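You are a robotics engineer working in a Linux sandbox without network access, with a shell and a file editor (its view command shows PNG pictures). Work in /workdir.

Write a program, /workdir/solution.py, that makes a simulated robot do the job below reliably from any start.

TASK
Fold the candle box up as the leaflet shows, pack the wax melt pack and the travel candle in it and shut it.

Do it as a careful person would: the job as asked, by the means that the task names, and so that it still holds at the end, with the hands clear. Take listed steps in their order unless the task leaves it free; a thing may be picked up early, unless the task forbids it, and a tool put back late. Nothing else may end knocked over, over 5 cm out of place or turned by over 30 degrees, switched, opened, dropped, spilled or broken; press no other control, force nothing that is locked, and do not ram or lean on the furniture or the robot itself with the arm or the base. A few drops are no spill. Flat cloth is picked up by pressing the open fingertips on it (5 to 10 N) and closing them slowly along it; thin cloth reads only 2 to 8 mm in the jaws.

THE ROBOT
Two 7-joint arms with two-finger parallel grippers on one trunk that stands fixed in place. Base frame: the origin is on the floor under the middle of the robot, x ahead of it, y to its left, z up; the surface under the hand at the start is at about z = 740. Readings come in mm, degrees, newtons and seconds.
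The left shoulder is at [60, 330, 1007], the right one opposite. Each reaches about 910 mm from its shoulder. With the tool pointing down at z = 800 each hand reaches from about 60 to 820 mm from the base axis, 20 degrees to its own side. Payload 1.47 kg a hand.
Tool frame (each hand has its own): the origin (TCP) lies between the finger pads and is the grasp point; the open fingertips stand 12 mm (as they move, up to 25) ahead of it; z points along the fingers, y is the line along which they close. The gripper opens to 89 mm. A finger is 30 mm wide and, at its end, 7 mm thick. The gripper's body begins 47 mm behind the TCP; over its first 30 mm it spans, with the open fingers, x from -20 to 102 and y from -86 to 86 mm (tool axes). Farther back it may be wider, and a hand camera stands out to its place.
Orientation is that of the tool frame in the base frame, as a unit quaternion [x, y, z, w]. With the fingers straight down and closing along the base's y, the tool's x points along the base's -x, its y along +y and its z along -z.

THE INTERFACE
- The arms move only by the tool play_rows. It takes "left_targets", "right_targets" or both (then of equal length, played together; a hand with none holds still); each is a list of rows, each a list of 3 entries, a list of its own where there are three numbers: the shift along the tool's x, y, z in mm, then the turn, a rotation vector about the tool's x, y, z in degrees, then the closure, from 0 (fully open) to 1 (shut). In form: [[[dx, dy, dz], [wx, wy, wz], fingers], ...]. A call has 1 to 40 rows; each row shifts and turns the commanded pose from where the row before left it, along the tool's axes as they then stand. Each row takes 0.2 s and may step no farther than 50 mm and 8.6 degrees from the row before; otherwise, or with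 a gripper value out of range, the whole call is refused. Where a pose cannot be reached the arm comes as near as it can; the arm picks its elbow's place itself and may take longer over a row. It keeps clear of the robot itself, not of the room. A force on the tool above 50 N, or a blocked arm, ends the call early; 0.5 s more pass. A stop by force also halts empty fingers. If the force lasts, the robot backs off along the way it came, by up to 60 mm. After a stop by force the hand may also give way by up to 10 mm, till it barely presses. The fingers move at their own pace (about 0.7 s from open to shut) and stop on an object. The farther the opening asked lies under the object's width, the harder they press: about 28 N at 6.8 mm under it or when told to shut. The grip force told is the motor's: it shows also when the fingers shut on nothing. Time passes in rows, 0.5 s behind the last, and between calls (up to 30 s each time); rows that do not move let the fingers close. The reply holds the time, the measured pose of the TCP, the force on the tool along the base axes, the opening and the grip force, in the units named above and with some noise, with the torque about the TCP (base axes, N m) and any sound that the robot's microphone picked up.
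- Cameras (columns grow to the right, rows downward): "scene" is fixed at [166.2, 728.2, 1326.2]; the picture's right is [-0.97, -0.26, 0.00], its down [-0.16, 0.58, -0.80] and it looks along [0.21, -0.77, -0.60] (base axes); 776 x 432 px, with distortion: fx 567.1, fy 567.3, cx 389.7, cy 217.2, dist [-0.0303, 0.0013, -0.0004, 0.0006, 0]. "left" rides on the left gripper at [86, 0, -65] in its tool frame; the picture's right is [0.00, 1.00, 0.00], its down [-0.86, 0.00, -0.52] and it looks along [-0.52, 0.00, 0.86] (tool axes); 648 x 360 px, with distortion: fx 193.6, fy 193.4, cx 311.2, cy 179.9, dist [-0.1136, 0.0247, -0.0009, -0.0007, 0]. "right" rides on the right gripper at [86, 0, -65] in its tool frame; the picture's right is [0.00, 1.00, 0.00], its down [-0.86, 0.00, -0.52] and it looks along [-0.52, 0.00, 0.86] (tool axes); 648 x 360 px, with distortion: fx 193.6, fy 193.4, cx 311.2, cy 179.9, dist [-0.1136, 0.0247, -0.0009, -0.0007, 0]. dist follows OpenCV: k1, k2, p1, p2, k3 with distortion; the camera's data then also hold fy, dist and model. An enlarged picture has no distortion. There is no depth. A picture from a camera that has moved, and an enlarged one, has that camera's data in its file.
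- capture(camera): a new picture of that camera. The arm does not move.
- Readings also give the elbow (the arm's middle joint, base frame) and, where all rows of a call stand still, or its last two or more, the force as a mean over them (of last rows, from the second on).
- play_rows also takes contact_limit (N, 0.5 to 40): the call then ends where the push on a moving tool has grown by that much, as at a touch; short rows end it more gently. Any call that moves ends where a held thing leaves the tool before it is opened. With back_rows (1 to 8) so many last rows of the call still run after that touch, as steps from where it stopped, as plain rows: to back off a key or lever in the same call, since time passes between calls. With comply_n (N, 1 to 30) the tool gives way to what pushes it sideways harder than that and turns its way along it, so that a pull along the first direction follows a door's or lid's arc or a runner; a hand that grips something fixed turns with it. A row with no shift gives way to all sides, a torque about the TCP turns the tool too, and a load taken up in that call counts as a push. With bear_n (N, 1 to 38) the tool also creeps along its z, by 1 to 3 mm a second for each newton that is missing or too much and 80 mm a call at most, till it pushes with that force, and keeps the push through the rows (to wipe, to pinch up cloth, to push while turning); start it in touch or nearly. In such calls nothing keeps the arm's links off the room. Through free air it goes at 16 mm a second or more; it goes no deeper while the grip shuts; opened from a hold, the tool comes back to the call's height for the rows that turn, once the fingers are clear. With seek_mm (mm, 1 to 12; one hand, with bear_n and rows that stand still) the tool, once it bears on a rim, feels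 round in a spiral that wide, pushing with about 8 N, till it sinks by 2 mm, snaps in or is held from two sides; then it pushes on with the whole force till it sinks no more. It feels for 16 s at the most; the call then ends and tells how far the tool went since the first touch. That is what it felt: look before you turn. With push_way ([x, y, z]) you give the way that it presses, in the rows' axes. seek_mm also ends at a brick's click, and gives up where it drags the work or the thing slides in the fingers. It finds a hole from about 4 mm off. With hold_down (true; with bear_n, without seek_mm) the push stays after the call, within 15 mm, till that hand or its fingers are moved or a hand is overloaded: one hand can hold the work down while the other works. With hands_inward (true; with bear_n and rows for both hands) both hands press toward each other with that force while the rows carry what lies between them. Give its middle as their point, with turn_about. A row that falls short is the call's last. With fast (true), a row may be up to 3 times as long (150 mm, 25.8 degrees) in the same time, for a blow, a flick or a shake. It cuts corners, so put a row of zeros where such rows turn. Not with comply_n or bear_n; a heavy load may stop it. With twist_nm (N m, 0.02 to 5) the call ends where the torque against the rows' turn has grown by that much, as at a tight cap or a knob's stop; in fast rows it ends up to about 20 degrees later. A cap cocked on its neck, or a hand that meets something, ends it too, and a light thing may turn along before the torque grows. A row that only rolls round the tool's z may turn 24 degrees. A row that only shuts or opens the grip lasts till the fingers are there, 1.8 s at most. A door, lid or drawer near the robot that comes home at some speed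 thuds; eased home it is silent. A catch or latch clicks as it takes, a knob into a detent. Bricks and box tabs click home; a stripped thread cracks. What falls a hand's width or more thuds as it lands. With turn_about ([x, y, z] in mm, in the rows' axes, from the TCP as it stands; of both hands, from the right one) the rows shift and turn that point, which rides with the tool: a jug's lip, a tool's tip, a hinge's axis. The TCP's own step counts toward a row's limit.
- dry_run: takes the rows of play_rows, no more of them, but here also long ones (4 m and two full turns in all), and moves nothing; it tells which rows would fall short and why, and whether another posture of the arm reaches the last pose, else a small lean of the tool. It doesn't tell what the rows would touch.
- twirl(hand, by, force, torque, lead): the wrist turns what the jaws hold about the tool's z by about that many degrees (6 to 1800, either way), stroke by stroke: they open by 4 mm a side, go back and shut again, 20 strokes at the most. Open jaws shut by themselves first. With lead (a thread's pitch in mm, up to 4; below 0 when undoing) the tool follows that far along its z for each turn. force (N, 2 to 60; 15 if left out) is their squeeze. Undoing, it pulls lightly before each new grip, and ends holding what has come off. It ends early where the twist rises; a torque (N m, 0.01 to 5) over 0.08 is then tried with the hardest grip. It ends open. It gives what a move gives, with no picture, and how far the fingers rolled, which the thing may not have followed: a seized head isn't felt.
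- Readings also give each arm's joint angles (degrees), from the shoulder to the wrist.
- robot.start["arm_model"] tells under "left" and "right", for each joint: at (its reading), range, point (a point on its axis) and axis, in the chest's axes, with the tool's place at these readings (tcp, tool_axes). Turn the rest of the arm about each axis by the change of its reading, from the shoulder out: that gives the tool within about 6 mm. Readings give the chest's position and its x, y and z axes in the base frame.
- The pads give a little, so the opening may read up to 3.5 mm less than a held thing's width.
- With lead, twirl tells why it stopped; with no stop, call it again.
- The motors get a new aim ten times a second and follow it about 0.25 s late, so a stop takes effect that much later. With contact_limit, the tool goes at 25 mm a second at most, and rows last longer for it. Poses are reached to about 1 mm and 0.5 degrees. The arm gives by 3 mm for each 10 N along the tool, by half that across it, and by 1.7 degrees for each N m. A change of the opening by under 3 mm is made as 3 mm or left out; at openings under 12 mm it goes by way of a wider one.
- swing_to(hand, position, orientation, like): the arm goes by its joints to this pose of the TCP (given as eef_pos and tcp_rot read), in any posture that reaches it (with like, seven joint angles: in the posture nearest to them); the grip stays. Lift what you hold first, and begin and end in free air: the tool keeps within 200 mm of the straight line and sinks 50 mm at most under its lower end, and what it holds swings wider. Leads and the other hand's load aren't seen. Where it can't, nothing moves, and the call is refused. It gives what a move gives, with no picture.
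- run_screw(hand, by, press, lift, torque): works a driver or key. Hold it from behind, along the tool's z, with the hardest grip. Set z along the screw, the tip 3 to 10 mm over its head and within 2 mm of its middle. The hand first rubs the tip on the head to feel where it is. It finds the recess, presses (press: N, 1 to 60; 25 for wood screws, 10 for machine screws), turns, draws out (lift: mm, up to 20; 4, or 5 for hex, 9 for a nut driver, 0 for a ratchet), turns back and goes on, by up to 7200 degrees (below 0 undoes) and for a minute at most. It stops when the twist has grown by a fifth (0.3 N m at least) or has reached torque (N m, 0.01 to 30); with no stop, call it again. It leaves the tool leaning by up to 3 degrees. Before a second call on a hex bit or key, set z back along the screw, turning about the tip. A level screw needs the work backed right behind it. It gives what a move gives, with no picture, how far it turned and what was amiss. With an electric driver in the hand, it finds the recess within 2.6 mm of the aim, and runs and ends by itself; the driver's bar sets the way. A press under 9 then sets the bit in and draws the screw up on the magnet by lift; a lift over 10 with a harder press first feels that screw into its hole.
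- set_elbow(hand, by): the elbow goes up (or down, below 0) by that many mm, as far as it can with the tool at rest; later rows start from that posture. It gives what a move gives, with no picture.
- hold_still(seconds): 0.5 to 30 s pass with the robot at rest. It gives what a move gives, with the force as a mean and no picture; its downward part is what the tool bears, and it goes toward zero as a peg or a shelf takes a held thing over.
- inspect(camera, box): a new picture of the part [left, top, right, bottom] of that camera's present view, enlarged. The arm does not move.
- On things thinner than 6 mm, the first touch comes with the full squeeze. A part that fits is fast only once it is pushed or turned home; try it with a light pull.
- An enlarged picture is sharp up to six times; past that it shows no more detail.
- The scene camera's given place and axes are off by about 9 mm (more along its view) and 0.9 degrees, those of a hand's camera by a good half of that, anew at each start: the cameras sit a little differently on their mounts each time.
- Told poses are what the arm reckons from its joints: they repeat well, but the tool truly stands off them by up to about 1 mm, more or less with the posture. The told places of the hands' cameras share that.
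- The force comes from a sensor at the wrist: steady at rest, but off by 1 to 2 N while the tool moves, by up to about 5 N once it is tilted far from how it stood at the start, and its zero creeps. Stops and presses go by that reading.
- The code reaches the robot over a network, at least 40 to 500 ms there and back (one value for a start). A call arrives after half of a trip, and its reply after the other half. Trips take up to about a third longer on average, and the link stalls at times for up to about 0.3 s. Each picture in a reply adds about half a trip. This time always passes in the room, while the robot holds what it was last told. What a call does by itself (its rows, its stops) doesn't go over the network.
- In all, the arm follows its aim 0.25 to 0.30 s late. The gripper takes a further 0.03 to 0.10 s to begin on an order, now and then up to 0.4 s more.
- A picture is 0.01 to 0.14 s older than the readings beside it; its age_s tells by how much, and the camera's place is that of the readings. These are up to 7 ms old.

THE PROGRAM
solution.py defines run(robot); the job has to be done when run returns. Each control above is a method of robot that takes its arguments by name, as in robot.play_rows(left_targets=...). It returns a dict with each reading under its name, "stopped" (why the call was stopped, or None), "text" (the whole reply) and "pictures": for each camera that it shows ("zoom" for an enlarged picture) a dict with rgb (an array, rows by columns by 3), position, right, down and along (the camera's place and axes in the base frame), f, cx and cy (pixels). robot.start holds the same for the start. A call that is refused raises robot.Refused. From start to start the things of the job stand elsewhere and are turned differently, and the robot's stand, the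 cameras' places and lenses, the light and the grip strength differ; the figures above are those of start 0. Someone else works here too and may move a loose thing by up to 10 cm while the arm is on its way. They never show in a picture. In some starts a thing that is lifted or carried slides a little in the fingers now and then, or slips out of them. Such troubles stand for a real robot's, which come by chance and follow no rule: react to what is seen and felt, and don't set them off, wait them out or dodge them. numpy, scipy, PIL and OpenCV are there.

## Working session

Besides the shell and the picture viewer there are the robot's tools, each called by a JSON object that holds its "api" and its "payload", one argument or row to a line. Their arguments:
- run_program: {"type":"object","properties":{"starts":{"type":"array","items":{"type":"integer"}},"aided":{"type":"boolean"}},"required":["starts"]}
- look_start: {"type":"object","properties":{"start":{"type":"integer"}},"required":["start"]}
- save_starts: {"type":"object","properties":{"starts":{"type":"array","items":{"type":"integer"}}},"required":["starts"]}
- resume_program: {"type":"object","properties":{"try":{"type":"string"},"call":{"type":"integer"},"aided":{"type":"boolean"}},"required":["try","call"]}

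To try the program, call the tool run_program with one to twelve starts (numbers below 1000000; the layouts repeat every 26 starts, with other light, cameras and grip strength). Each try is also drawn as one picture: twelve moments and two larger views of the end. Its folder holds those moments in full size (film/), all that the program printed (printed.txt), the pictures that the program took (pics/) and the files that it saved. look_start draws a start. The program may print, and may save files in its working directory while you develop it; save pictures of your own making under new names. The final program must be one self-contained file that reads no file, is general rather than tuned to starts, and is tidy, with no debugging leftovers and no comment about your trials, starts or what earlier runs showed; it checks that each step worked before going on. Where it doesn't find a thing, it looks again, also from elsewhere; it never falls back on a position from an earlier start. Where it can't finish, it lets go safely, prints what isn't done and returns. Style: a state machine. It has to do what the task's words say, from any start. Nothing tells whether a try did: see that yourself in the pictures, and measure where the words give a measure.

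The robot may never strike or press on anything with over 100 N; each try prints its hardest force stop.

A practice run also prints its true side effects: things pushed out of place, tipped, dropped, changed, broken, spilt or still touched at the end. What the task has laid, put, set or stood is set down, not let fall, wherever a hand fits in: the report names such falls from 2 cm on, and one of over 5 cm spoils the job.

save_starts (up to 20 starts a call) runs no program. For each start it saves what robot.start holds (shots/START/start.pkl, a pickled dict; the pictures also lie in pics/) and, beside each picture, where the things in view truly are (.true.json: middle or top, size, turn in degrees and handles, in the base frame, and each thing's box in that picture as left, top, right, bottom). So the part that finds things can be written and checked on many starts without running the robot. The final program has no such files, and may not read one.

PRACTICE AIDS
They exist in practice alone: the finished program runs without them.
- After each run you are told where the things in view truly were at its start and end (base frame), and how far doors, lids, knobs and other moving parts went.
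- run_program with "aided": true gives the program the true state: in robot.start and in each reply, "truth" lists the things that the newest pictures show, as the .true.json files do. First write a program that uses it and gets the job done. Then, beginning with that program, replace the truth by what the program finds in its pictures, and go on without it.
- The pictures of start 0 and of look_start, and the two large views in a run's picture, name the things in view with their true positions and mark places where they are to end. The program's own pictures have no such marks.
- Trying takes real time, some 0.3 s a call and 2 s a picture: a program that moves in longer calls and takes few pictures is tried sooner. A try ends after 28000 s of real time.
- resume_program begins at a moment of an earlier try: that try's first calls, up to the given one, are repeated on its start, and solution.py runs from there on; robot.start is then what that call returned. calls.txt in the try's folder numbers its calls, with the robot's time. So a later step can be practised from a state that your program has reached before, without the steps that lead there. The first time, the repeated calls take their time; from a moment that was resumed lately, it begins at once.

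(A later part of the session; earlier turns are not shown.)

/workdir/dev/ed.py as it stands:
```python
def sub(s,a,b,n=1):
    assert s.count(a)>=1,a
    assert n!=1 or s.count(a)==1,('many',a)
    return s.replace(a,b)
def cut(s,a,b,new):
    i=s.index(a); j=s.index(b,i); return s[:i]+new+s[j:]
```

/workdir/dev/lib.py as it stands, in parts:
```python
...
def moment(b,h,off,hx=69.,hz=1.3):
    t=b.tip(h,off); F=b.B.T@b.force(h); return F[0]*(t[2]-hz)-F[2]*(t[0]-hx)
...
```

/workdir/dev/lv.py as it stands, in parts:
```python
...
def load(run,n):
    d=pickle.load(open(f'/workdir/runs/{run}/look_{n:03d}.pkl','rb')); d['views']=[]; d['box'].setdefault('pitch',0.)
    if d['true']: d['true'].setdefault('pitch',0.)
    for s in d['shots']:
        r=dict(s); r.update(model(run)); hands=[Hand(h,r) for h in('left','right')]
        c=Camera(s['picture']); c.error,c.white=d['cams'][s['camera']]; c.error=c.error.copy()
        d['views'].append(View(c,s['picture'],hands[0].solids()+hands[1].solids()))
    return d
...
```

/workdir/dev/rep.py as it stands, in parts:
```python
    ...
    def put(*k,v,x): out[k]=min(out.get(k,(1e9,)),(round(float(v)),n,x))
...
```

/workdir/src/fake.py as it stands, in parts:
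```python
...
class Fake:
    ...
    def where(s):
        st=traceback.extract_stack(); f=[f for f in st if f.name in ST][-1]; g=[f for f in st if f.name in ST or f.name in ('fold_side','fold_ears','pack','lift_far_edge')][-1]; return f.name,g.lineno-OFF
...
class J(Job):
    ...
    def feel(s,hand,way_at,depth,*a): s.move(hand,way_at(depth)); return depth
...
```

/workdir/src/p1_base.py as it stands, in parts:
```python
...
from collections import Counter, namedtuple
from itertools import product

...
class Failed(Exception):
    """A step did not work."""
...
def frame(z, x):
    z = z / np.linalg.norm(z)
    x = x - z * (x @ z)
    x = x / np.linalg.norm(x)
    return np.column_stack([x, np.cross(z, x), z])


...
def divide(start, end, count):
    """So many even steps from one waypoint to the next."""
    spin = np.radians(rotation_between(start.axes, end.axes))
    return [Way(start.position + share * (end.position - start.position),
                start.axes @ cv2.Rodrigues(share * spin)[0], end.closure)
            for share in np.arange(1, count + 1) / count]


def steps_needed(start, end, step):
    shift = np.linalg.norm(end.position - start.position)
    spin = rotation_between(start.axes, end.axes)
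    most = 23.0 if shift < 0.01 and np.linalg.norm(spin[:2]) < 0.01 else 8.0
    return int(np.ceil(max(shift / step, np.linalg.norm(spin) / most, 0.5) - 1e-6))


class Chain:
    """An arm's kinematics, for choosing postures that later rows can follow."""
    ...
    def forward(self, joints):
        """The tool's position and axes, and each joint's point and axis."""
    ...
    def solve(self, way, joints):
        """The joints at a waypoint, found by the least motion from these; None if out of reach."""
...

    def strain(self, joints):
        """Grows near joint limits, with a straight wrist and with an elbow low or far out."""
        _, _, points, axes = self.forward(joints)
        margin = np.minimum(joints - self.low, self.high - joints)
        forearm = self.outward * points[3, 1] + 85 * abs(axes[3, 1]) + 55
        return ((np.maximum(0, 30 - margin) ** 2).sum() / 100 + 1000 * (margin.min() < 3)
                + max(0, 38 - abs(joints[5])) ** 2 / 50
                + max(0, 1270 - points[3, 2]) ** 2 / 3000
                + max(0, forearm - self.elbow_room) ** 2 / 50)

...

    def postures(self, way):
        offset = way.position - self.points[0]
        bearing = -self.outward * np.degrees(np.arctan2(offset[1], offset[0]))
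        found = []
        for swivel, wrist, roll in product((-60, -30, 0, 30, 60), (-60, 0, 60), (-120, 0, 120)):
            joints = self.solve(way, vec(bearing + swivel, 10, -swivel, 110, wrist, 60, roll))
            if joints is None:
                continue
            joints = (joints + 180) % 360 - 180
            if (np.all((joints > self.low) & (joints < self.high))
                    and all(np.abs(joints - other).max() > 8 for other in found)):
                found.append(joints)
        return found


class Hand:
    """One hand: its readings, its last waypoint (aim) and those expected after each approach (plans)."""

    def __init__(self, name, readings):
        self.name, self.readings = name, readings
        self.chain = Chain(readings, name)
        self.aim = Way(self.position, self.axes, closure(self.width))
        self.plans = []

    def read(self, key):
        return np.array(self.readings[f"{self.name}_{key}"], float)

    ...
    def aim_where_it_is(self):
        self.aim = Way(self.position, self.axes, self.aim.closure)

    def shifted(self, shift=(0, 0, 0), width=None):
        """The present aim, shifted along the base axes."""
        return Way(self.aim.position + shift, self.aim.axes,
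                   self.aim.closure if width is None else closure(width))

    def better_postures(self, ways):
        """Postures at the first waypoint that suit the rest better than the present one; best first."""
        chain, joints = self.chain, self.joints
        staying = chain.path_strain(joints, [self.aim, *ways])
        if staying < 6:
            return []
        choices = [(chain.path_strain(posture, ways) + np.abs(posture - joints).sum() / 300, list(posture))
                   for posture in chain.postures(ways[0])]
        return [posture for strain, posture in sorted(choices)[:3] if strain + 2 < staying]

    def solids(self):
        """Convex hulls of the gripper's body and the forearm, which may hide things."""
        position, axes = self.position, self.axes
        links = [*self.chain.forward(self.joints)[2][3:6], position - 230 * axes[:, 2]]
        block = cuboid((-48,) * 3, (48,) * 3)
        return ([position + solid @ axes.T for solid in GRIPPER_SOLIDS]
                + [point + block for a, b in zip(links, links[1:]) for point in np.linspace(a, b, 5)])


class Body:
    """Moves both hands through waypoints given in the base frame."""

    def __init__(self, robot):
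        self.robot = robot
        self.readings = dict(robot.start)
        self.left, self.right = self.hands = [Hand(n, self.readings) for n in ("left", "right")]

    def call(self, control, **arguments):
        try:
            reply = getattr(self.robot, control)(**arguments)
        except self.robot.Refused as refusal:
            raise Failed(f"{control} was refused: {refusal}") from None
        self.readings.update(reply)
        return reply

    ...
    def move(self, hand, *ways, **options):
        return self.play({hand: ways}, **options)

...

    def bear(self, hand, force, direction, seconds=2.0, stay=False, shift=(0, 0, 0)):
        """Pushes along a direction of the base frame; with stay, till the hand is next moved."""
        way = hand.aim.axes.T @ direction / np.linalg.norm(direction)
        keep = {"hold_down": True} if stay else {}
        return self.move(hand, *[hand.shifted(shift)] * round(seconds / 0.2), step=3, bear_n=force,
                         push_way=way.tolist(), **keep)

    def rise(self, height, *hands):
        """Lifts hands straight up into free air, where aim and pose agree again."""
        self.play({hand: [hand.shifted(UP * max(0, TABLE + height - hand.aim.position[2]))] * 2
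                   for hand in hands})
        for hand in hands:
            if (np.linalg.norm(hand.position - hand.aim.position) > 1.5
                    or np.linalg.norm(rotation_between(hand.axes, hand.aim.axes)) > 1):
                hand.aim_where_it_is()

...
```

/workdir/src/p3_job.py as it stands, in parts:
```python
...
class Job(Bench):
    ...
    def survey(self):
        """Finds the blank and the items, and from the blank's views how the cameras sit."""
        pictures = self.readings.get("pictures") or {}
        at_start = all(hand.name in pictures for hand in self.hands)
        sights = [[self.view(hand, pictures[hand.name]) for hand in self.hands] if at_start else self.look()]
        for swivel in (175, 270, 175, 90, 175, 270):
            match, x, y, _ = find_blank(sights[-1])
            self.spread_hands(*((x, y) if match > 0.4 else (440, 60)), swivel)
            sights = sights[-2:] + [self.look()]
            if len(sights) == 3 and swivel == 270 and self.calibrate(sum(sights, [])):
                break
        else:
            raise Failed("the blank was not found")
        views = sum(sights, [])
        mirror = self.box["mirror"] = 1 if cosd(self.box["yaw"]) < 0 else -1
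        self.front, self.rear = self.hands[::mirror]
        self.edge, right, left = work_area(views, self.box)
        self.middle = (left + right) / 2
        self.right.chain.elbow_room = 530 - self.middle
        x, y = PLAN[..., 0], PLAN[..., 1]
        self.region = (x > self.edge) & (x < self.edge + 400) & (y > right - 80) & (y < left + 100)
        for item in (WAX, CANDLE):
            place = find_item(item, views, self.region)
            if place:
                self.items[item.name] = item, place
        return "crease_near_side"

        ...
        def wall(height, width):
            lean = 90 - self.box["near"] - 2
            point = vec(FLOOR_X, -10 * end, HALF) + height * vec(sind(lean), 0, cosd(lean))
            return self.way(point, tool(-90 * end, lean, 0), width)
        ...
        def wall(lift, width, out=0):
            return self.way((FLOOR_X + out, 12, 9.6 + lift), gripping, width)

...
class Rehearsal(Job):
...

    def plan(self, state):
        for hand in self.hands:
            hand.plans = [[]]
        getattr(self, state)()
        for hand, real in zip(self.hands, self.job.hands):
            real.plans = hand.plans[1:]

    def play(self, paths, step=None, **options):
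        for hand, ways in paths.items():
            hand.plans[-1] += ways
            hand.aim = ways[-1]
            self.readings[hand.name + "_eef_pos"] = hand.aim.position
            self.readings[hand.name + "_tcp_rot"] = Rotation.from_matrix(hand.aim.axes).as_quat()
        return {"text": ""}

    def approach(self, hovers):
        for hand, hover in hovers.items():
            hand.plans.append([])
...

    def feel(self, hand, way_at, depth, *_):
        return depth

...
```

```bash
cd /workdir; cat src/dev_tail.py src/fake.py src/build.sh; cat dev/allfake.sh dev/rep.py dev/clear.py dev/ed.py dev/brief.sh
```

```text
# ============================================================================ DEV HARNESS
import pickle, time, os, traceback
np.set_printoptions(precision=1, suppress=True, linewidth=250)
SHORT = {'left side':'LS','right side':'RS','left front ear':'LFE','right front ear':'RFE','left back ear':'LBE','right back ear':'RBE','front wall':'FW','wall top':'WT','inner wall':'IW','back wall':'BW','lid':'LID','left lid wing':'LW','right lid wing':'RW','lid flap':'FL'}
def hinge_of(name, m):
    near, far = ('right', 'left') if m > 0 else ('left', 'right')
    n = name.replace(near, 'near').replace(far, 'far').replace(' side', '').replace('lid wing', 'wing').replace('lid flap', 'flap')
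    return {'front wall': 'front', 'wall top': 'top', 'inner wall': 'inner', 'back wall': 'back'}.get(n, n)
class Dev(Job):
    TRUTH = False; STOP = None
    def __init__(s, robot):
        s.lines = []; s.n = 0; s.truth = {}; s.shown = {}; s.state = '-'; s.t0 = time.time(); s.shots = []; s.nlook = 0
        for t in robot.start.get('truth') or []: s.truth[t['name']] = t
        Job.__init__(s, robot)
    def log(s, *a):
        s.lines.append(re.sub(r'\. ', ' ', re.sub(r'\[ +', '[', re.sub(r' +', ' ', ' '.join(str(x) for x in a)))).replace('.]', ']'))
        open('log.txt', 'w').write('\n'.join(s.lines) + '\n')
    def call(s, control, **k):
        s.n += 1
        try: r = Job.call(s, control, **k)
        except Failed as e: s.log('#%d' % s.n, control, 'REFUSED', e); s.n -= 1; raise
        s.cur = {t['name']: t for t in r.get('truth') or []}; s.truth.update(s.cur)
        if control == 'capture':
            s.shots.append({a: b for a, b in s.readings.items() if a not in ('pictures', 'arm_model')} | {'picture': r['pictures'][k['camera']], 'camera': k['camera']})
            return r
        out = []
        for name, v in s.cur.items():
            if 'now' in v and name[11:] in SHORT:
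                key = SHORT[name[11:]]
                if abs(v['now'] - s.shown.get(key, 0)) >= 1.5: out.append('%s=%.0f' % (key, v['now'])); s.shown[key] = v['now']
        fs = bs = ''
        if 'mirror' in s.box:
            b = s.cur.get('candle box')
            if b:
                v = np.r_[s.to_box(vec(*b['centre'])) - (0, 0, 1.3), (b['yaw'] - s.box['yaw'] + 180) % 360 - 180, b['tilt']]
                if np.abs(v).max() > 1.6: bs = 'box%s' % v.round().astype(int)
            for h in (s.front, s.rear):
                if np.linalg.norm(h.force) > 1.5: fs += ' %s%s@%s' % ('F' if h is s.front else 'K', s.push(h), s.tip(h).round().astype(int))
                if 1 < h.width < 12 or (h.width > 12 and h.read('gripper_force') > 3): fs += ' w%.1f' % h.width
        for h in s.hands:
            mg = np.minimum(h.joints - h.chain.low, h.chain.high - h.joints)
            if (mg.min() < 8 or abs(h.joints[5]) < 15) and (h.name + '_targets' in k): fs += ' %sq%s' % (h.name[0], h.joints.round().astype(int))
        extra = [l[:130] for l in r['text'].split('\n') if any(w in l for w in ('leant', 'sound', 'heard', 'click', 'short', 'stopped', 'itself'))]
        who = ''.join('F' if h is s.front else 'K' for h in s.hands if h.name + '_targets' in k or k.get('hand') == h.name)
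        what = {'play_rows': 'bear' if 'bear_n' in k else '', 'hold_still': 'wait', 'swing_to': 'swing'}[control]
        line = [f for f in traceback.extract_stack() if f.name in STATES or f.name in ('fold_side', 'fold_ears', 'pack', 'lift_far_edge', 'let_go')]
        s.log('#%d t%.0f' % (s.n, r['t']), 'L%d' % line[-1].lineno if line else '', who + what, fs, ' '.join(out), bs, '; '.join(extra))
        return r
    def true_box(s):
        t = s.truth; c = t.get('candle box')
        if not c: return None
        b = dict(s.box); m = b.get('mirror', 1)
        for name, v in t.items():
            if 'now' in v and name[11:] in SHORT: b[hinge_of(name[11:], m)] = v['now']
        yaw, o = c['yaw'], vec(*c['centre'][:2]); P, Q = [(0, 0)], [o]
        L = {'left side': (-69, 0), 'right side': (69, 0), 'front wall': (0, -64), 'back wall': (0, 64)}
        if abs(b['back']) < 4 and abs(b['lid']) < 4: L.update({'lid': (0, 103), 'lid flap': (0, 221)})
        for k, p in L.items():
            if 'candle box ' + k in s.fresh: P.append(p); Q.append(s.fresh['candle box ' + k]['pivot'][:2])
        b['rise'] = 0.
        if s.state == 'crease_near_side' and c['tilt'] > 0:
            b['rise'] = float(np.degrees(np.arcsin((c['centre'][2] - 741.3) / 69))); b['near'] = 0.
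        P, Q = np.array(P, float), np.array(Q, float); P[:, 0] = m * 69 + (P[:, 0] - m * 69) * cosd(b['rise'])
        if len(P) >= 4:
            H = (P - P.mean(0)).T @ (Q - Q.mean(0)); yaw = np.degrees(np.arctan2(H[0, 1] - H[1, 0], H[0, 0] + H[1, 1]))
        o = Q.mean(0) - turn(UP, yaw)[:2, :2] @ P.mean(0)
        b.update(x=o[0], y=o[1], yaw=yaw); return b
    def look(s, *hands):
        s.shots = []; before = dict(s.box); views = Job.look(s, *hands); s.fresh = {}
        for shot in s.shots: s.fresh.update({t['name']: t for t in shot.get('truth') or []})
        s.nlook += 1
        pickle.dump(dict(shots=s.shots, state=s.state, box=before, loose=getattr(s, 'loose', None), forms=list(getattr(s, 'forms', ())), true=s.true_box(), truth=s.truth, call=s.n,
                         cams={h.name: (c.error.copy(), c.white) for h, c in s.cameras.items()}), open('look_%03d.pkl' % s.nlook, 'wb'))
        return views
    def compare(s, tag, keys=()):
        t = s.true_box()
        if t is None: return s.log(tag, vec(s.box['x'], s.box['y'], s.box['yaw']), {k: round(s.box[k]) for k in keys})
        d = box_axes(s.box).T @ (s.box['x'] - t['x'], s.box['y'] - t['y'], 0)
        s.log(tag, vec(d[0], d[1], (s.box['yaw'] - t['yaw'] + 180) % 360 - 180), ' '.join('%s %.0f/%.0f' % (k, s.box[k], t[k]) for k in keys))
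    def locate(s, *forms, **loose):
        s.loose = loose; s.forms = forms
        if not s.TRUTH:
            try: views = Job.locate(s, *forms, **loose)
            except Failed: s.log('  loc%d %.2f' % (s.nlook, np.divide(*s.last.agreement.sum(0)))); raise
            finally: s.loose = None
            s.compare('  loc%d %.2f' % (s.nlook, np.divide(*s.last.agreement.sum(0))), [*loose, *(k for k in ('near wing', 'flap', 'inner') if forms and k in forms[0])]); return views
        prior = dict(s.box); s.step_back, keep = (lambda: (_ for _ in ()).throw(Failed('unsure'))), s.step_back
        got = []; s.look = lambda *h: got.append(Dev.look(s, *h)) or got[-1]
        try: Job.locate(s, *forms, **loose); s.compare('  shadow%d' % s.nlook, loose)
        except Failed: s.log('  shadow%d unsure' % s.nlook)
        del s.look, s.step_back; s.loose = None
        t = s.true_box(); s.box = prior; s.box.update({k: t[k] for k in ('x', 'y', 'yaw', *loose, *(forms[0] if forms else ()))})
        return got[-1]
    def calibrate(s, views):
        ok = Job.calibrate(s, views); s.compare('calib %s' % ok); s.log(*(c.error for c in s.cameras.values())); return ok
    def seek(s, item, views):
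        t = s.truth.get(item.name)
        try: p = Job.seek(s, item, views)
        except Failed:
            if not s.TRUTH: raise
            p = None
        if t:
            t = s.truth[item.name]; s.log('  seek', item.name, p and vec(p['x'] - t['centre'][0], p['y'] - t['centre'][1], (p['yaw'] - t['yaw'] + 90) % 180 - 90))
            if s.TRUTH: p = dict(x=t['centre'][0], y=t['centre'][1], z=TABLE, yaw=t['yaw'])
        return p
    def save(s):
        pickle.dump(dict(box=s.box, items={k: v[1] for k, v in s.items.items()}, edge=s.edge, middle=s.middle, region=s.region, room=s.right.chain.elbow_room, model={k: s.robot.start.get(k) for k in ('arm_model',)},
                         cams={h.name: (c.error, c.white) for h, c in s.cameras.items()}, aims={h.name: tuple(h.aim) for h in s.hands}, state=s.state, n=s.n, truth=s.truth, shown=s.shown), open('state_%03d.pkl' % s.n, 'wb'))
    def restore(s, d):
        s.box, s.edge, s.middle, s.region, s.right.chain.elbow_room, s.n = d['box'], d['edge'], d['middle'], d['region'], d['room'], d['n']
        s.box.setdefault('pitch', 0.)
        s.items = {i.name: (i, d['items'][i.name]) for i in (WAX, CANDLE) if i.name in d['items']}
        s.front, s.rear = s.hands[::s.box['mirror']]; s.truth = d['truth'] | s.truth; s.shown = d['shown']; s.saved = d['cams']
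        for h in s.hands: h.aim = Way(*d['aims'][h.name])
    def view(s, hand, picture):
        if hand not in s.cameras and hasattr(s, 'saved'):
            c = s.cameras[hand] = Camera(picture); c.error, c.white = s.saved[hand.name]
        return Job.view(s, hand, picture)
STATES = [k for k, f in vars(Job).items() if callable(f) and f.__code__.co_argcount == 1 and k not in ('run', 'far_side_hands')]
def wrap(name):
    def f(s):
        if s.STOP == name: s.log('STOP'); s.state = name; s.save(); return 'done'
        s.state = name; s.log('==', name, '#%d t%.0f real%.0f' % (s.n, s.readings['t'], time.time() - s.t0)); s.save()
        try: return getattr(Job, name)(s)
        except Failed as e: s.log('FAILED', e); raise
    return f
for _k in STATES: setattr(Dev, _k, wrap(_k))
def run(robot):
    Dev.TRUTH, Dev.STOP, Dev.TRIES = CONFIG.get('truth', False), CONFIG.get('stop'), CONFIG.get('tries', 3)
    state = 'survey'
    if 'resume' in CONFIG:
        d = pickle.load(open(CONFIG['resume'], 'rb')); robot.start.update(d['model']); state = CONFIG.get('state', d['state'])
    s = Dev(robot); s.log('wall clock', time.strftime('%H:%M:%S', time.gmtime()))
    if 'resume' in CONFIG: s.restore(d)
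    try: s.run(state)
    except Exception: s.log(traceback.format_exc()); raise
    finally: s.log('end real%.0f' % (time.time() - s.t0), time.strftime('%H:%M:%S', time.gmtime()), 'edge', s.edge, s.middle, s.shown)
"kinematic-only robot: checks reach, strain and code paths for the layouts"
import sys,pickle,json,glob,os
os.makedirs('/tmp/fake',exist_ok=True); os.chdir('/tmp/fake')
exec(open('/workdir/src/p1_base.py').read()+open('/workdir/src/p2_vision.py').read()+open('/workdir/src/p3_job.py').read())
import traceback
OFF=len((open('/workdir/src/p1_base.py').read()+open('/workdir/src/p2_vision.py').read()).split('\n'))-1
np.set_printoptions(precision=0,suppress=True,linewidth=200)
tp=pickle.load(open('/workdir/dev/trueposes.pkl','rb'))
EDGE=[200,250,250,300,300,250,300,200,300,250,200,250,200,250,300,300,350,350,250,200,300,300,300,250,350,250]
class Fake:
    class Refused(Exception): pass
    def __init__(s,n):
        s.start=pickle.load(open(f'/workdir/shots/{n}/start.pkl','rb')); s.ch={h:Chain(s.start,h) for h in('left','right')}
        s.q={h:np.array(s.start[h+'_joint angles']) for h in s.ch}; s.w={h:88.8 for h in s.ch}; s.t=0; s.cmd={h:s.ch[h].forward(s.q[h])[:2] for h in s.ch}; s.rec=[]; s.bad=[]
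    def reply(s,text=''):
        r=dict(stopped=None,text=text+'click',t=s.t)
        for h in s.ch:
            p,R,_,_=s.ch[h].forward(s.q[h]); r[h+'_eef_pos']=p; r[h+'_tcp_rot']=Rotation.from_matrix(R).as_quat(); r[h+'_joint angles']=s.q[h]; r[h+'_grip_width']=s.w[h]
        return r
    def where(s):
        st=traceback.extract_stack(); f=[f for f in st if f.name in ST][-1]; g=[f for f in st if f.name in ST or f.name in ('fold_side','fold_ears','pack','lift_far_edge')][-1]; return f.name,g.lineno-OFF
    def play_rows(s,**k):
        w=s.where(); n=max(len(k.get(h+'_targets',[])) for h in s.ch); assert n<=40
        for i in range(n):
            for h in s.ch:
                if h+'_targets' not in k: continue
                d,r,g=k[h+'_targets'][i]
                assert np.linalg.norm(d)<=50 and (np.linalg.norm(r)<=8.6 or np.linalg.norm(r[:2])<.02 and np.linalg.norm(d)<.02),(d,r)
                p,R=s.cmd[h]; s.cmd[h]=(p+R@d,R@Rotation.from_rotvec(r,degrees=True).as_matrix()); s.w[h]=88.8*(1-g)
                q=s.ch[h].solve(Way(*s.cmd[h],0),s.q[h])
                if q is None: s.bad.append((*w,h))
                else: s.q[h]=q
            s.rec.append((*w,s.q['left'].copy(),s.q['right'].copy(),s.w['left'],s.w['right']))
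        s.t+=.2*n+.8; return s.reply()
    def hold_still(s,seconds): s.t+=seconds+.3; return s.reply()
    def swing_to(s,hand,position,orientation,like):
        s.q[hand]=np.array(like); s.cmd[hand]=(np.array(position),Rotation.from_quat(orientation).as_matrix()); s.t+=7; s.sw.append([f for f in traceback.extract_stack() if f.name in ST][-1].name+hand[0].upper()); return s.reply()
ST=[k for k,f in vars(Job).items() if callable(f) and f.__code__.co_argcount==1 and k!='far_side_hands']
import time
class J(Job):
    TRIES=1
    def __getattribute__(s,k): return (lambda:'done') if k==os.environ.get('STOP') else object.__getattribute__(s,k)
    def locate(s,*f,**k):
        if f:
            s.nc=getattr(s,'nc',0)+1; s.box.update([WALL_LOCKED,WINGS_IN,FLAP_IN,{**FLAP_IN,'lid':92}][s.nc-1])
        return []
    def check_packed(s,*a): pass
    def look(s,*h): return []
    def require(s,*a): pass
    def push(s,h): return vec(0,0,-50)
    def feel(s,hand,way_at,depth,*a): s.move(hand,way_at(depth)); return depth
    def seek(s,item,v): return s.items[item.name][1]
    def survey(s):
        c,yaw=tp[s.n]; s.box.update(x=c[0],y=c[1],yaw=yaw); m=s.box['mirror']=1 if cosd(yaw)<0 else -1
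        for sw in(175,270): s.spread_hands(c[0],c[1],sw)
        s.front,s.rear=s.hands[::m]; T={}
        for f in glob.glob(f'/workdir/shots/{s.n}/pics/*.true.json'):
            j=json.load(open(f))
            for t in (j if isinstance(j,list) else j.get('things',j.get('truth',[]))): T[t['name']]=t
        ry={0:86,17:-14,22:-14,11:36,20:36,9:T['wax melt pack']['centre'][1]+160}.get(s.n) or T['yellow t-shirt']['centre'][1]-350; mid=ry-24
        s.right.chain.elbow_room=s.robot.ch['right'].elbow_room=530-mid; s.edge=EDGE[s.n]; s.middle=mid
        for it in(WAX,CANDLE): t=T[it.name]; s.items[it.name]=it,dict(x=t['centre'][0],y=t['centre'][1],z=740,yaw=t['yaw'])
        return 'crease_near_side'
def find_item(*a,**k): return None
Hand.width=property(lambda s: float(s.read('grip_width'))+(4 if 45<s.read('grip_width')<51 else 0))
for n in map(int,sys.argv[1:]):
    r=Fake(n); r.sw=[]; j=J(r); j.n=n; j.run(os.environ.get('FROM','survey'))
    pickle.dump(dict(rec=r.rec,bad=r.bad,sw=r.sw,t=r.t,middle=j.middle,mirror=j.box['mirror']),open(f'/tmp/fake/rec{n}.pkl','wb'))
#!/bin/sh
# build.sh final | build.sh "truth=True, stop='x'"
cd /workdir/src
cat p1_base.py p2_vision.py p3_job.py > ../solution.py
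if [ "$1" != final ]; then cat dev_tail.py >> ../solution.py; echo "CONFIG = dict($1)" >> ../solution.py; fi
python -m py_compile ../solution.py
cd /workdir; export OMP_NUM_THREADS=1; python src/fake.py 0 1 2 3 4 5 6 7 8 9 10 11 12 > /tmp/f1.txt 2>&1 & python src/fake.py 13 14 15 16 17 18 19 20 21 22 23 24 25 > /tmp/f2.txt 2>&1; wait; cat /tmp/f1.txt /tmp/f2.txt | grep -v "folded, packed" | head -20; python dev/rep.py | cut -c1-${1:-200}
"report on fake records: worst cases per state"
import sys,pickle,glob; sys.path.insert(0,'/workdir/dev')
exec(open('/workdir/src/p1_base.py').read())
from clear import *
from multiprocessing import Pool
np.set_printoptions(precision=0,suppress=True,linewidth=200)
def one(n):
    d=pickle.load(open(f'/tmp/fake/rec{n}.pkl','rb')); st=pickle.load(open(f'/workdir/shots/{n}/start.pkl','rb')); ch=[Chain(st,h) for h in('left','right')]; out={}
    def put(*k,v,x): out[k]=min(out.get(k,(1e9,)),(round(float(v)),n,x))
    last=[None,None]; S=[None,None]
    for i,(state,line,ql,qr,wl,wr) in enumerate(d['rec']):
        if i%2 and i+1<len(d['rec']) and d['rec'][i+1][1]==line: continue
        for k,(q,w) in enumerate(((ql,wl),(qr,wr))):
            if last[k] is not None and np.array_equal(last[k],q): continue
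            last[k]=q; S[k]=spheres(ch[k],q,w); m=np.minimum(q-ch[k].low,ch[k].high-q)
            put(state,'lim',v=m.min(),x=f'{"LR"[k]}{m.argmin()+1}:{line}'); put(state,'j6',v=abs(q[5]),x=f'{"LR"[k]}:{line}')
            if k: _,_,P,A=ch[1].forward(q); put(state,'wall',v=530-d['middle']-(-P[3,1]+85*abs(A[3,1])+55),x=f':{line}')
        g=gap(*S); put(state,'gap',v=g[0],x=f'{g[1]}-{g[2]}:{line}')
    return out,d
if __name__=='__main__':
    ns=[int(a) for a in sys.argv[1:]] or range(26); R=Pool(2).map(one,ns); T={}
    for out,d in R:
        for k,v in out.items(): T.setdefault(k,[]).append(v)
    LIM=dict(lim=14,j6=12,wall=-8,gap=15)
    for k,v in T.items():
        v=sorted(v); b=[x for x in v if x[0]<LIM[k[1]]]
        if b: print(k[0],k[1],len(b),' '.join('%d#%d(%s)'%x for x in b[:6]))
    for n,(o,d) in zip(ns,R):
        if d['bad']: print('UNREACHABLE',n,sorted(set(d['bad'])))
    print('t',np.mean([d['t'] for o,d in R]),'swings',np.mean([len(d['sw']) for o,d in R]))
"capsule model of the arms"
import numpy as np
def spheres(ch,q,width=0):
    p,R,P,A=ch.forward(q); S=[]
    def cap(a,b,r,tag):
        for t in np.linspace(0,1,max(2,int(np.linalg.norm(b-a)/15))): S.append((*(a+t*(b-a)),r,tag))
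    cap(P[1],P[2],50,0); cap(P[2],P[3],50,0)
    d=A[4]*np.sign(A[4]@(P[5]-P[3])); e=P[5]-d*(d@(P[5]-P[3]))
    cap(P[3],e,48,1); cap(e,P[5],42,1)
    top=p-R[:,2]*((p-P[5])@R[:,2]); cap(P[5],top,45,2); cap(top,p-R[:,2]*150,40,2)
    def blk(lo,hi,r,tag):
        ax=[np.linspace(l+r,h-r,max(1,int((h-l-2*r)/12)+2)) if h-l>2*r else [(l+h)/2] for l,h in zip(lo,hi)]
        for x in ax[0]:
            for y in ax[1]:
                for z in ax[2]: S.append((*(p+R@(x,y,z)),r,tag))
    blk((-22,-50,-150),(32,50,-47),20,3); blk((-55,-18,-120),(-25,18,-80),14,4); blk((40,-16,-98),(109,16,-66),16,5); blk((-14,-52-width/3,-52),(14,52+width/3,-30),11,6); blk((-13,-13-width/2,-25),(13,13+width/2,24),12,7)
    return np.array(S)
NAMES='upper fore wrist body plug cam knuckle finger'.split()
def gap(a,b):
    D=np.linalg.norm(a[:,None,:3]-b[None,:,:3],axis=2)-a[:,None,3]-b[None,:,3]; i,j=np.unravel_index(D.argmin(),D.shape)
    return D[i,j],NAMES[int(a[i,4])],NAMES[int(b[j,4])]
def sub(s,a,b,n=1):
    assert s.count(a)>=1,a
    assert n!=1 or s.count(a)==1,('many',a)
    return s.replace(a,b)
def cut(s,a,b,new):
    i=s.index(a); j=s.index(b,i); return s[:i]+new+s[j:]
# brief.sh RUN : states, failures, ends
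for d in /workdir/runs/$1_*; do echo "$(basename $d): $(grep -E '^==|FAILED|^end|Error|wall clock' $d/log.txt | sed -E 's/^== //; s/ t[0-9]+ real[0-9]+//; s/^end (real[0-9]+).*/\1/; s/fold_//; s/crease_/c_/; s/_side//' | tr '\n' ' ' | cut -c1-${2:-900})"; done
```

```bash
cd /workdir; tail -60 solution.py; ls runs/057_*; python - <<'E'
import pickle,glob
for f in sorted(glob.glob('runs/057_*/wall.pkl')):
    d=pickle.load(open(f,'rb')); print(f,type(d),len(d)); print(d[0] if isinstance(d,list) else list(d)[:5])
E
```

```text
        for hand in hands:
            if (np.linalg.norm(hand.position - hand.aim.position) > 1.5
                    or np.linalg.norm(rotation_between(hand.axes, hand.aim.axes)) > 1):
                hand.aim_where_it_is()

    def approach(self, hovers):
        """Takes hands to waypoints in free air, in postures fit for what is to follow."""
        for hand, hover in hovers.items():
            postures = hand.better_postures([hover, *(hand.plans.pop(0) if hand.plans else ())])
            for other in set(hovers) - {hand}:
                self.give_way(other, hover.position, 220 if postures else 100)
            if postures:
                self.swing(hand, hover, postures)
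        self.play({hand: [hover] for hand, hover in hovers.items()}, step=45.0)

    def give_way(self, hand, spot, room):
        """Moves a hand toward its own side till it is so far from a spot."""
        offset = hand.aim.position - spot
        if np.linalg.norm(offset) < room:
            aside = hand.chain.outward * np.sqrt(room ** 2 - offset[0] ** 2 - offset[2] ** 2)
            self.move(hand, hand.shifted((aside - offset[1]) * Y), step=45.0)

    def swing(self, hand, way, postures):
        """Goes by the joints into the first of these postures to which the robot finds a way."""
        for posture in postures:
            try:
                self.call("swing_to", hand=hand.name, position=way.position.tolist(), like=posture,
                          orientation=Rotation.from_matrix(way.axes).as_quat().tolist())
            except Failed:
                continue
            hand.aim = way._replace(closure=hand.aim.closure)
            if np.linalg.norm(hand.position - way.position) > 5:
                hand.aim_where_it_is()
                raise Failed("the arm did not reach its posture")
            return
import pickle,time
def run(robot):
    b=Body(robot); C=pickle.load(open('/workdir/dev/configs.pkl','rb')); out=[]; h=b.right; ch=h.chain
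    def m(q): _,_,P,A=ch.forward(q); return -P[3,1]+85*abs(A[3,1])+55
    b.move(b.left,b.left.shifted((-50,200,50)))
    def go(w,q): return b.call('swing_to',hand='right',position=w.position.tolist(),like=q.tolist(),orientation=Rotation.from_matrix(w.axes).as_quat().tolist())
    def swivel(w,q,target):
        for _ in range(80):
            e=target-m(q)
            if abs(e)<1: break
            c=[ch.solve(w,q+s*vec(1.5,0,-1.5,0,0,0,0)*min(1,abs(e)/4)) for s in(1,-1)]; c=[x for x in c if x is not None]
            if not c: break
            q=min(c,key=lambda x:abs(target-m(x)))
        return q
    for i in np.random.default_rng(int(robot.start['left_eef_pos'][0]*10)).permutation(len(C))[:9]:
        p,R,_,_=ch.forward(np.array(C[i])); w=Way(p+(0,0,70),R,0.); q=ch.solve(w,np.array(C[i]))
        if q is None: continue
        try:
            for t in (420,450,*range(462,540,6)):
                q=swivel(w,q,t); r=go(w,q)
                if 'leant' in r['text'] or r['stopped']:
                    print(t,round(m(h.joints)),re.findall(r'\w+ leant[^\n]*',r['text'])); out.append((t,h.joints,True)); go(w,swivel(w,q,430)); break
            else: print('none',round(m(h.joints))); out.append((t,h.joints,False)); go(w,swivel(w,q,430))
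        except Failed as e: print(e)
    pickle.dump(out,open('wall.pkl','wb'))
runs/057_start0:
calls.txt
film
film.png
pics
printed.txt
solution.py
wall.pkl

runs/057_start7:
calls.txt
film
film.png
pics
printed.txt
solution.py
wall.pkl
runs/057_start0/wall.pkl <class 'list'> 9
(492, array([  19.6,  -48.5,   26.5,  141.6,   30.4,   64.4, -145.2]), True)
runs/057_start7/wall.pkl <class 'list'> 9
(492, array([-14.2,  11.6,  11.4, 112.9,  44.6,  83.3,  63.4]), True)
```

```bash
cd /workdir; cat runs/057_start0/printed.txt | cut -c1-200| head -30; cat runs/057_start7/printed.txt | cut -c1-200 | head -30; python - <<'E'
import pickle,glob
exec(open('src/p1_base.py').read())
np.set_printoptions(precision=0,suppress=True,linewidth=200)
for n in (0,7):
    st=pickle.load(open(f'shots/{n}/start.pkl','rb')); ch=Chain(st,'right')
    def m(q):
        p,R,P,A=ch.forward(q); d=A[4]*np.sign(A[4]@(P[5]-P[3])); e=P[5]-d*(d@(P[5]-P[3]))
        return -P[3,1]+85*abs(A[3,1])+55, -e[1], -P[2,1], P[3], A[3]
    d=pickle.load(open(f'runs/057_start{n}/wall.pkl','rb')); prev=np.array(st['right_joint angles'])
    for t,q,c in d:
        mm=m(q); 
        print(n,t,c,q,np.array(mm[:3]),mm[3],mm[4]*100,'lin max',round(max(m(prev+(q-prev)*s)[0] for s in np.linspace(0,1,20))))
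        prev=q
E
```

```text
492 489 ['forearm leant on something, up to 33 N']
492 490 ['forearm leant on something, up to 11 N']
none 485
498 493 ['forearm leant on something, up to 35 N']
498 490 ['forearm leant on something, up to 30 N']
420 490 ['forearm leant on something, up to 33 N']
420 490 ['forearm leant on something, up to 37 N']
420 423 ['forearm leant on something, up to 19 N']
498 481 ['forearm leant on something, up to 21 N']
492 487 ['forearm leant on something, up to 19 N']
498 488 ['forearm leant on something, up to 14 N']
none 486
492 489 ['forearm leant on something, up to 28 N']
498 489 ['forearm leant on something, up to 18 N']
420 488 ['forearm leant on something, up to 38 N']
420 422 ['forearm leant on something, up to 7 N']
498 490 ['forearm leant on something, up to 21 N']
498 491 ['forearm leant on something, up to 17 N']
0 492 True [  20.  -48.   26.  142.   30.   64. -145.] [489. 346. 404.] [-125. -371. 1236.] [-58.  74. -33.] lin max 489
0 492 True [ 34. -15. -14. 125.  -4.  70. 112.] [490. 351. 373.] [  45. -356. 1303.] [-35.  93.   6.] lin max 502
0 534 False [-25.  55.  73.  84. -53.  80. -21.] [485. 422. 430.] [ 308. -388. 1161.] [-37.  49.  79.] lin max 490
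0 498 True [ -40.   21.   73.   93.  -21.   81. -137.] [493. 386. 399.] [ 185. -370. 1274.] [-49.  80.  35.] lin max 502
0 498 True [ 102.  -19.  -51.   99.  -15.   93. -121.] [490. 400. 424.] [ 114. -385. 1295.] [-77.  59.  25.] lin max 493
0 420 True [  97.  -19.  -46.  100.  -14.   92. -110.] [490. 399. 424.] [ 105. -385. 1296.] [-77.  59.  23.] lin max 490
0 420 True [ 94. -19. -42. 103. -12.  89. -96.] [490. 397. 424.] [  99. -385. 1297.] [-78.  59.  22.] lin max 490
0 420 True [ 39.  17. -48. 111.  55.  93.  57.] [423. 277. 276.] [ 177. -285. 1277.] [ 13.  97. -21.] lin max 490
0 498 True [-38.  12.  60. 118.  40.  58.  -6.] [481. 343. 368.] [ 156. -348. 1288.] [-36.  92.  18.] lin max 481
7 492 True [-14.  12.  11. 113.  45.  83.  63.] [487. 352. 345.] [ 169. -347. 1284.] [  5. 100.   4.] lin max 487
7 498 True [ 59. -18. -14. 139.  -5.  59. 138.] [488. 349. 408.] [  49. -373. 1301.] [-71.  70.   8.] lin max 488
7 534 False [-25.  55.  73.  84. -52.  80. -21.] [486. 421. 430.] [ 307. -388. 1163.] [-38.  50.  78.] lin max 488
7 492 True [  19.  -49.   27.  142.   31.   64. -146.] [489. 345. 403.] [-128. -371. 1235.] [-57.  75. -34.] lin max 489
7 498 True [ 92. -16. -48. 134.  -6.  49. 138.] [489. 354. 411.] [ 101. -376. 1298.] [-70.  69.  20.] lin max 543
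7 420 True [ 84. -16. -40. 134.  -4.  50. 133.] [488. 353. 409.] [  89. -374. 1300.] [-69.  70.  17.] lin max 489
7 420 True [ 48.   8. -32. 116.  53.  68. -14.] [422. 270. 300.] [ 137. -286. 1291.] [-28.  96.  -7.] lin max 488
7 498 True [ 88. -12. -56. 147.  45.  29.  -8.] [490. 340. 390.] [ 102. -364. 1300.] [-52.  84.  17.] lin max 490
7 498 True [ 34. -15. -14. 125.  -4.  70. 112.] [491. 352. 373.] [  44. -357. 1303.] [-35.  94.   6.] lin max 499
```

```bash
cd /workdir; cp -r src /tmp/src_backup_057
python - <<'E'
exec(open('/workdir/dev/ed.py').read())
p='/workdir/src/p1_base.py'; s=open(p).read()
s=cut(s,'    def strain(self, joints):','    def postures(self, way):','''    def intrusion(self, joints):
        """Grows as the forearm nears the end of the room beside the table."""
        _, _, points, axes = self.forward(joints)
        beyond = self.outward * points[3, 1] + 85 * abs(axes[3, 1]) + 55 - self.elbow_room
        return max(0, beyond) ** 2 / 25 + 300 * (beyond > 30)

    def strain(self, joints):
        """Grows near joint limits, with a straight wrist and with an elbow low or far out."""
        margin = np.minimum(joints - self.low, self.high - joints)
        return ((np.maximum(0, 30 - margin) ** 2).sum() / 60 + 1000 * (margin.min() < 3)
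                + max(0, 38 - abs(joints[5])) ** 2 / 50
                + max(0, 1270 - self.forward(joints)[2][3, 2]) ** 2 / 3000 + self.intrusion(joints))

    def limb(self, joints):
        """Points along the arm, from the middle of the upper arm to the wrist."""
        _, _, points, axes = self.forward(joints)
        elbow, wrist = points[3], points[5]
        bend = wrist - axes[4] * (axes[4] @ (wrist - elbow))
        return np.vstack([(points[1] + elbow) / 2, elbow, np.linspace(bend, wrist, 8)])

    def follow(self, joints, ways):
        """The worst strain on following waypoints by rows from this posture, and the limb at each."""
        worst, here, limbs = self.strain(joints), ways[0], [self.limb(joints)]
        for way in ways[1:]:
            count, limb = steps_needed(here, way, 20.0), limbs[-1]
            if count > 1:
                for row in divide(here, way, (count + 2) // 3):
                    reached = self.solve(row, joints)
                    joints = joints if reached is None else reached
                    worst = max(worst, 3000 if reached is None else self.strain(joints))
                here, limb = way, self.limb(joints)
            limbs.append(limb)
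        return worst, np.array(limbs)

''')
s=sub(s,'''class Hand:
    """One hand: its readings, its last waypoint (aim) and those expected after each approach (plans)."""
''','''# How an arm may follow a plan: after a swing into a posture, or (posture None) by rows alone.
Course = namedtuple("Course", "posture cost limbs")


def crowding(limbs, others):
    """Grows as an arm's points come near other points; both are given for each moment."""
    count = min(len(limbs), len(others))
    distances = np.linalg.norm(limbs[:count, :, None] - others[:count, None], axis=3)
    return (np.maximum(0, 140 - distances.min(axis=(0, 2))) ** 2).sum() / 120


class Hand:
    """One hand: its readings and its last waypoint (aim)."""
''')
s=sub(s,'''        self.plans = []
''','')
s=cut(s,'    def better_postures(self, ways):','    def solids(self):','''    def courses(self, ways, obstacles, may_swing):
        """The courses for following waypoints, past obstacles given for each of them."""
        chain, joints = self.chain, self.joints
        strain, limbs = chain.follow(joints, [self.aim, *ways])
        found = [Course(None, strain + crowding(limbs[1:], obstacles), limbs[1:])]
        for posture in chain.postures(ways[0]) if may_swing else ():
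            strain, limbs = chain.follow(posture, ways)
            swing = max(chain.intrusion(between) for between in np.linspace(joints, posture, 10)[1:])
            cost = max(strain, swing) + crowding(limbs, obstacles) + 3 + np.abs(posture - joints).sum() / 300
            found.append(Course(posture, cost, limbs))
        return found

''')
s=sub(s,'''[Hand(n, self.readings) for n in ("left", "right")]
''','''[Hand(n, self.readings) for n in ("left", "right")]
        self.script = []
''')
s=sub(s,'''class Body:
    """Moves both hands through waypoints given in the base frame."""
''','''# One step of a rehearsed state: each hand's waypoint, and the hands that approach theirs in it.
Moment = namedtuple("Moment", "ways approaching")


class Body:
    """Moves both hands through waypoints given in the base frame."""
''')
s=cut(s,'    def bear(self, hand','    def rise(self','''    def bear(self, hand, force, direction, seconds=2.0, stay=False, shift=(0, 0, 0)):
        """Pushes along a direction of the base frame; with stay, till the hand is next moved."""
        if force > 15 and -hand.force @ direction < 4:
            self.bear(hand, 8, direction, 1.0, stay)
        way = hand.aim.axes.T @ direction / np.linalg.norm(direction)
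        keep = {"hold_down": True} if stay else {}
        return self.move(hand, *[hand.shifted(shift)] * round(seconds / 0.2), step=3, bear_n=force,
                         push_way=way.tolist(), **keep)

''')
i=s.index('    def approach(self, hovers):')
s=s[:i]+'''    def approach(self, hovers):
        """Takes hands to waypoints in free air, in postures fit for what is to follow."""
        ahead = self.moments_ahead(hovers)
        waiting = list(hovers)
        for hand, hover in hovers.items():
            waiting.remove(hand)
            postures = self.better_postures(hand, ahead, bool(waiting))
            for other in waiting:
                self.give_way(other, hover.position, 220 if postures else 110)
            if postures:
                self.swing(hand, hover, postures)
            self.move(hand, hover, step=45.0)

    def moments_ahead(self, hovers):
        """What the script expects from this approach on."""
        while self.script and not self.script[0].approaching:
            self.script.pop(0)
        self.script = self.script[1:]
        return [Moment({hand.name: hovers.get(hand, hand.aim) for hand in self.hands}, ()), *self.script]

    def courses(self, hand, other, ahead, may_swing):
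        """A hand's courses up to its next approach, past the other hand's gripper."""
        ahead = list(takewhile(lambda moment: hand.name not in moment.approaching, ahead))
        gripper = [way.position - np.outer((80, 130, 180, 230), way.axes[:, 2])
                   for way in (moment.ways[other.name] for moment in ahead)]
        return hand.courses([moment.ways[hand.name] for moment in ahead], np.array(gripper), may_swing)

    def better_postures(self, hand, ahead, other_is_free):
        """The postures that suit what lies ahead of both arms better than the present one; best first."""
        other = self.right if hand is self.left else self.left
        for may_swing in (False, True):
            theirs = self.courses(other, hand, ahead, may_swing and other_is_free)
            ours = self.courses(hand, other, ahead, may_swing)
            costs = [our.cost + min(their.cost + crowding(our.limbs, their.limbs) for their in theirs)
                     for our in ours]
            if costs[0] < 6:
                return []
        return [ours[i].posture for i in np.argsort(costs)[:3] if costs[i] < costs[0]]

    def give_way(self, hand, spot, room):
        """Moves a hand toward its own side if it is nearer than this to a spot."""
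        offset = hand.aim.position - spot
        if np.linalg.norm(offset) < room:
            aside = hand.chain.outward * np.sqrt((room + 40) ** 2 - offset[0] ** 2 - offset[2] ** 2)
            way = hand.shifted((aside - offset[1]) * Y)
            staying, *others = hand.courses([way], spot[None, None], True)
            if staying.cost > 20:
                self.swing(hand, way, [course.posture for course in sorted(others, key=lambda course: course.cost)
                                       if course.cost < staying.cost])
            self.move(hand, way, step=45.0)

    def swing(self, hand, way, postures):
        """Goes by the joints into the first of these postures to which the robot finds a way."""
        for posture in postures:
            try:
                self.call("swing_to", hand=hand.name, position=way.position.tolist(), like=posture.tolist(),
                          orientation=Rotation.from_matrix(way.axes).as_quat().tolist())
            except Failed:
                continue
            hand.aim = way._replace(closure=hand.aim.closure)
            if np.linalg.norm(hand.position - way.position) > 5:
                hand.aim_where_it_is()
                raise Failed("the arm did not reach its posture")
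            return
'''
s=sub(s,'from itertools import product','from itertools import product, takewhile')
open(p,'w').write(s)
p='/workdir/src/p3_job.py'; s=open(p).read()
s=cut(s,'    def plan(self, state):','    def feel(self, hand, way_at, depth, *_)','''    def plan(self, state):
        self.script = self.job.script = []
        getattr(self, state)()

    def play(self, paths, approaching=(), **options):
        for ways in zip(*paths.values()):
            for hand, way in zip(paths, ways):
                hand.aim = way
                self.readings[hand.name + "_eef_pos"] = way.position
                self.readings[hand.name + "_tcp_rot"] = Rotation.from_matrix(way.axes).as_quat()
            self.script.append(Moment({hand.name: hand.aim for hand in self.hands}, approaching))
        return {"text": ""}

    def approach(self, hovers):
        self.play({hand: [hover] for hand, hover in hovers.items()}, [hand.name for hand in hovers])

''')
s=sub(s,'elbow_room = 530 - self.middle','elbow_room = 510 - self.middle')
open(p,'w').write(s)
p='/workdir/src/fake.py'; s=open(p).read()
s=sub(s,"=530-mid","=510-mid")
s=sub(s,"        s.q[hand]=np.array(like); ","""        w=s.where(); q0=s.q[hand]
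        for t in np.linspace(0,1,12)[1:]:
            s.q[hand]=q0+t*(np.array(like)-q0); s.rec.append((w[0],-w[1],s.q['left'].copy(),s.q['right'].copy(),s.w['left'],s.w['right']))
        s.q[hand]=np.array(like); """)
s=sub(s,"r[h+'_grip_width']=s.w[h]","r[h+'_grip_width']=s.w[h]")
open(p,'w').write(s)
p='/workdir/dev/rep.py'; s=open(p).read()
s=sub(s,"            put(state,'lim'","            if line>0: put(state,'lim'")
s=sub(s,"v=530-d['middle']","v=551-d['middle']")
s=sub(s,"wall=-8","wall=22")
s=sub(s,"put(state,'gap',","put(state,'gap' if line>0 else 'swinggap',")
s=sub(s,"gap=15)","gap=15,swinggap=5)")
open(p,'w').write(s)
E
time sh dev/allfake.sh
```

```text
survey wall 5 8#4(:-724) 8#11(:-724) 9#21(:-724) 11#5(:-724) 17#20(:-724)
crease_near_side gap 26 -26#12(fore-wrist:254) -21#24(fore-wrist:254) -17#10(fore-wrist:254) -6#22(fore-wrist:254) 3#9(body-knuckle:280) 4#0(knuckle-body:280)
fold_near_side lim 4 6#25(R7:356) 7#20(R7:356) 9#11(R7:348) 10#9(L7:356)
fold_near_side j6 5 5#2(R:352) 5#8(L:351) 5#25(R:352) 9#5(R:351) 11#6(L:356)
crease_far_side lim 2 8#25(R4:300) 13#2(R4:300)
crease_far_side swinggap 3 -19#2(knuckle-knuckle:-300) -14#3(plug-plug:-300) -14#25(knuckle-knuckle:-300)
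fold_far_side lim 1 7#16(R1:348)
fold_front_ears lim 4 8#5(L7:385) 10#0(L4:385) 11#4(R1:379) 12#12(L4:385)
fold_front_ears gap 1 14#6(fore-fore:387)
fold_front_wall lim 4 8#8(R3:453) 11#3(R7:466) 11#6(R7:466) 13#0(L4:420)
fold_front_wall j6 1 8#8(R:437)
fold_front_wall swinggap 2 -19#15(plug-knuckle:-457) -18#22(plug-knuckle:-457)
check_front_wall gap 10 -9#1(plug-knuckle:471) -9#10(plug-knuckle:471) -9#17(plug-knuckle:471) -9#18(plug-knuckle:471) -9#24(plug-knuckle:471) -9#25(knuckle-plug:471)
crease_lid wall 9 0#0(:530) 2#7(:530) 3#13(:530) 5#12(:530) 7#10(:524) 8#1(:530)
crease_lid lim 1 12#13(R1:511)
pack_candle gap 2 13#2(wrist-plug:610) 13#20(wrist-plug:610)
tuck_wings wall 1 16#4(:666)
tuck_wings lim 9 9#14(L4:681) 10#7(L4:681) 10#12(L4:681) 11#0(L4:681) 11#1(L4:674) 11#10(L4:674)
crease_near_side swinggap 9 -73#24(fore-wrist:-254) -66#16(fore-wrist:-254) -55#17(fore-wrist:-254) -52#22(fore-wrist:-254) -29#15(fore-wrist:-254) -10#21(fore-wrist:-254)
UNREACHABLE 24 [('pack_wax', 610, 'right')]
t 606.4000000000003 swings 12.23076923076923
real	2m50.902s
user	5m18.228s
sys	0m9.311s
```

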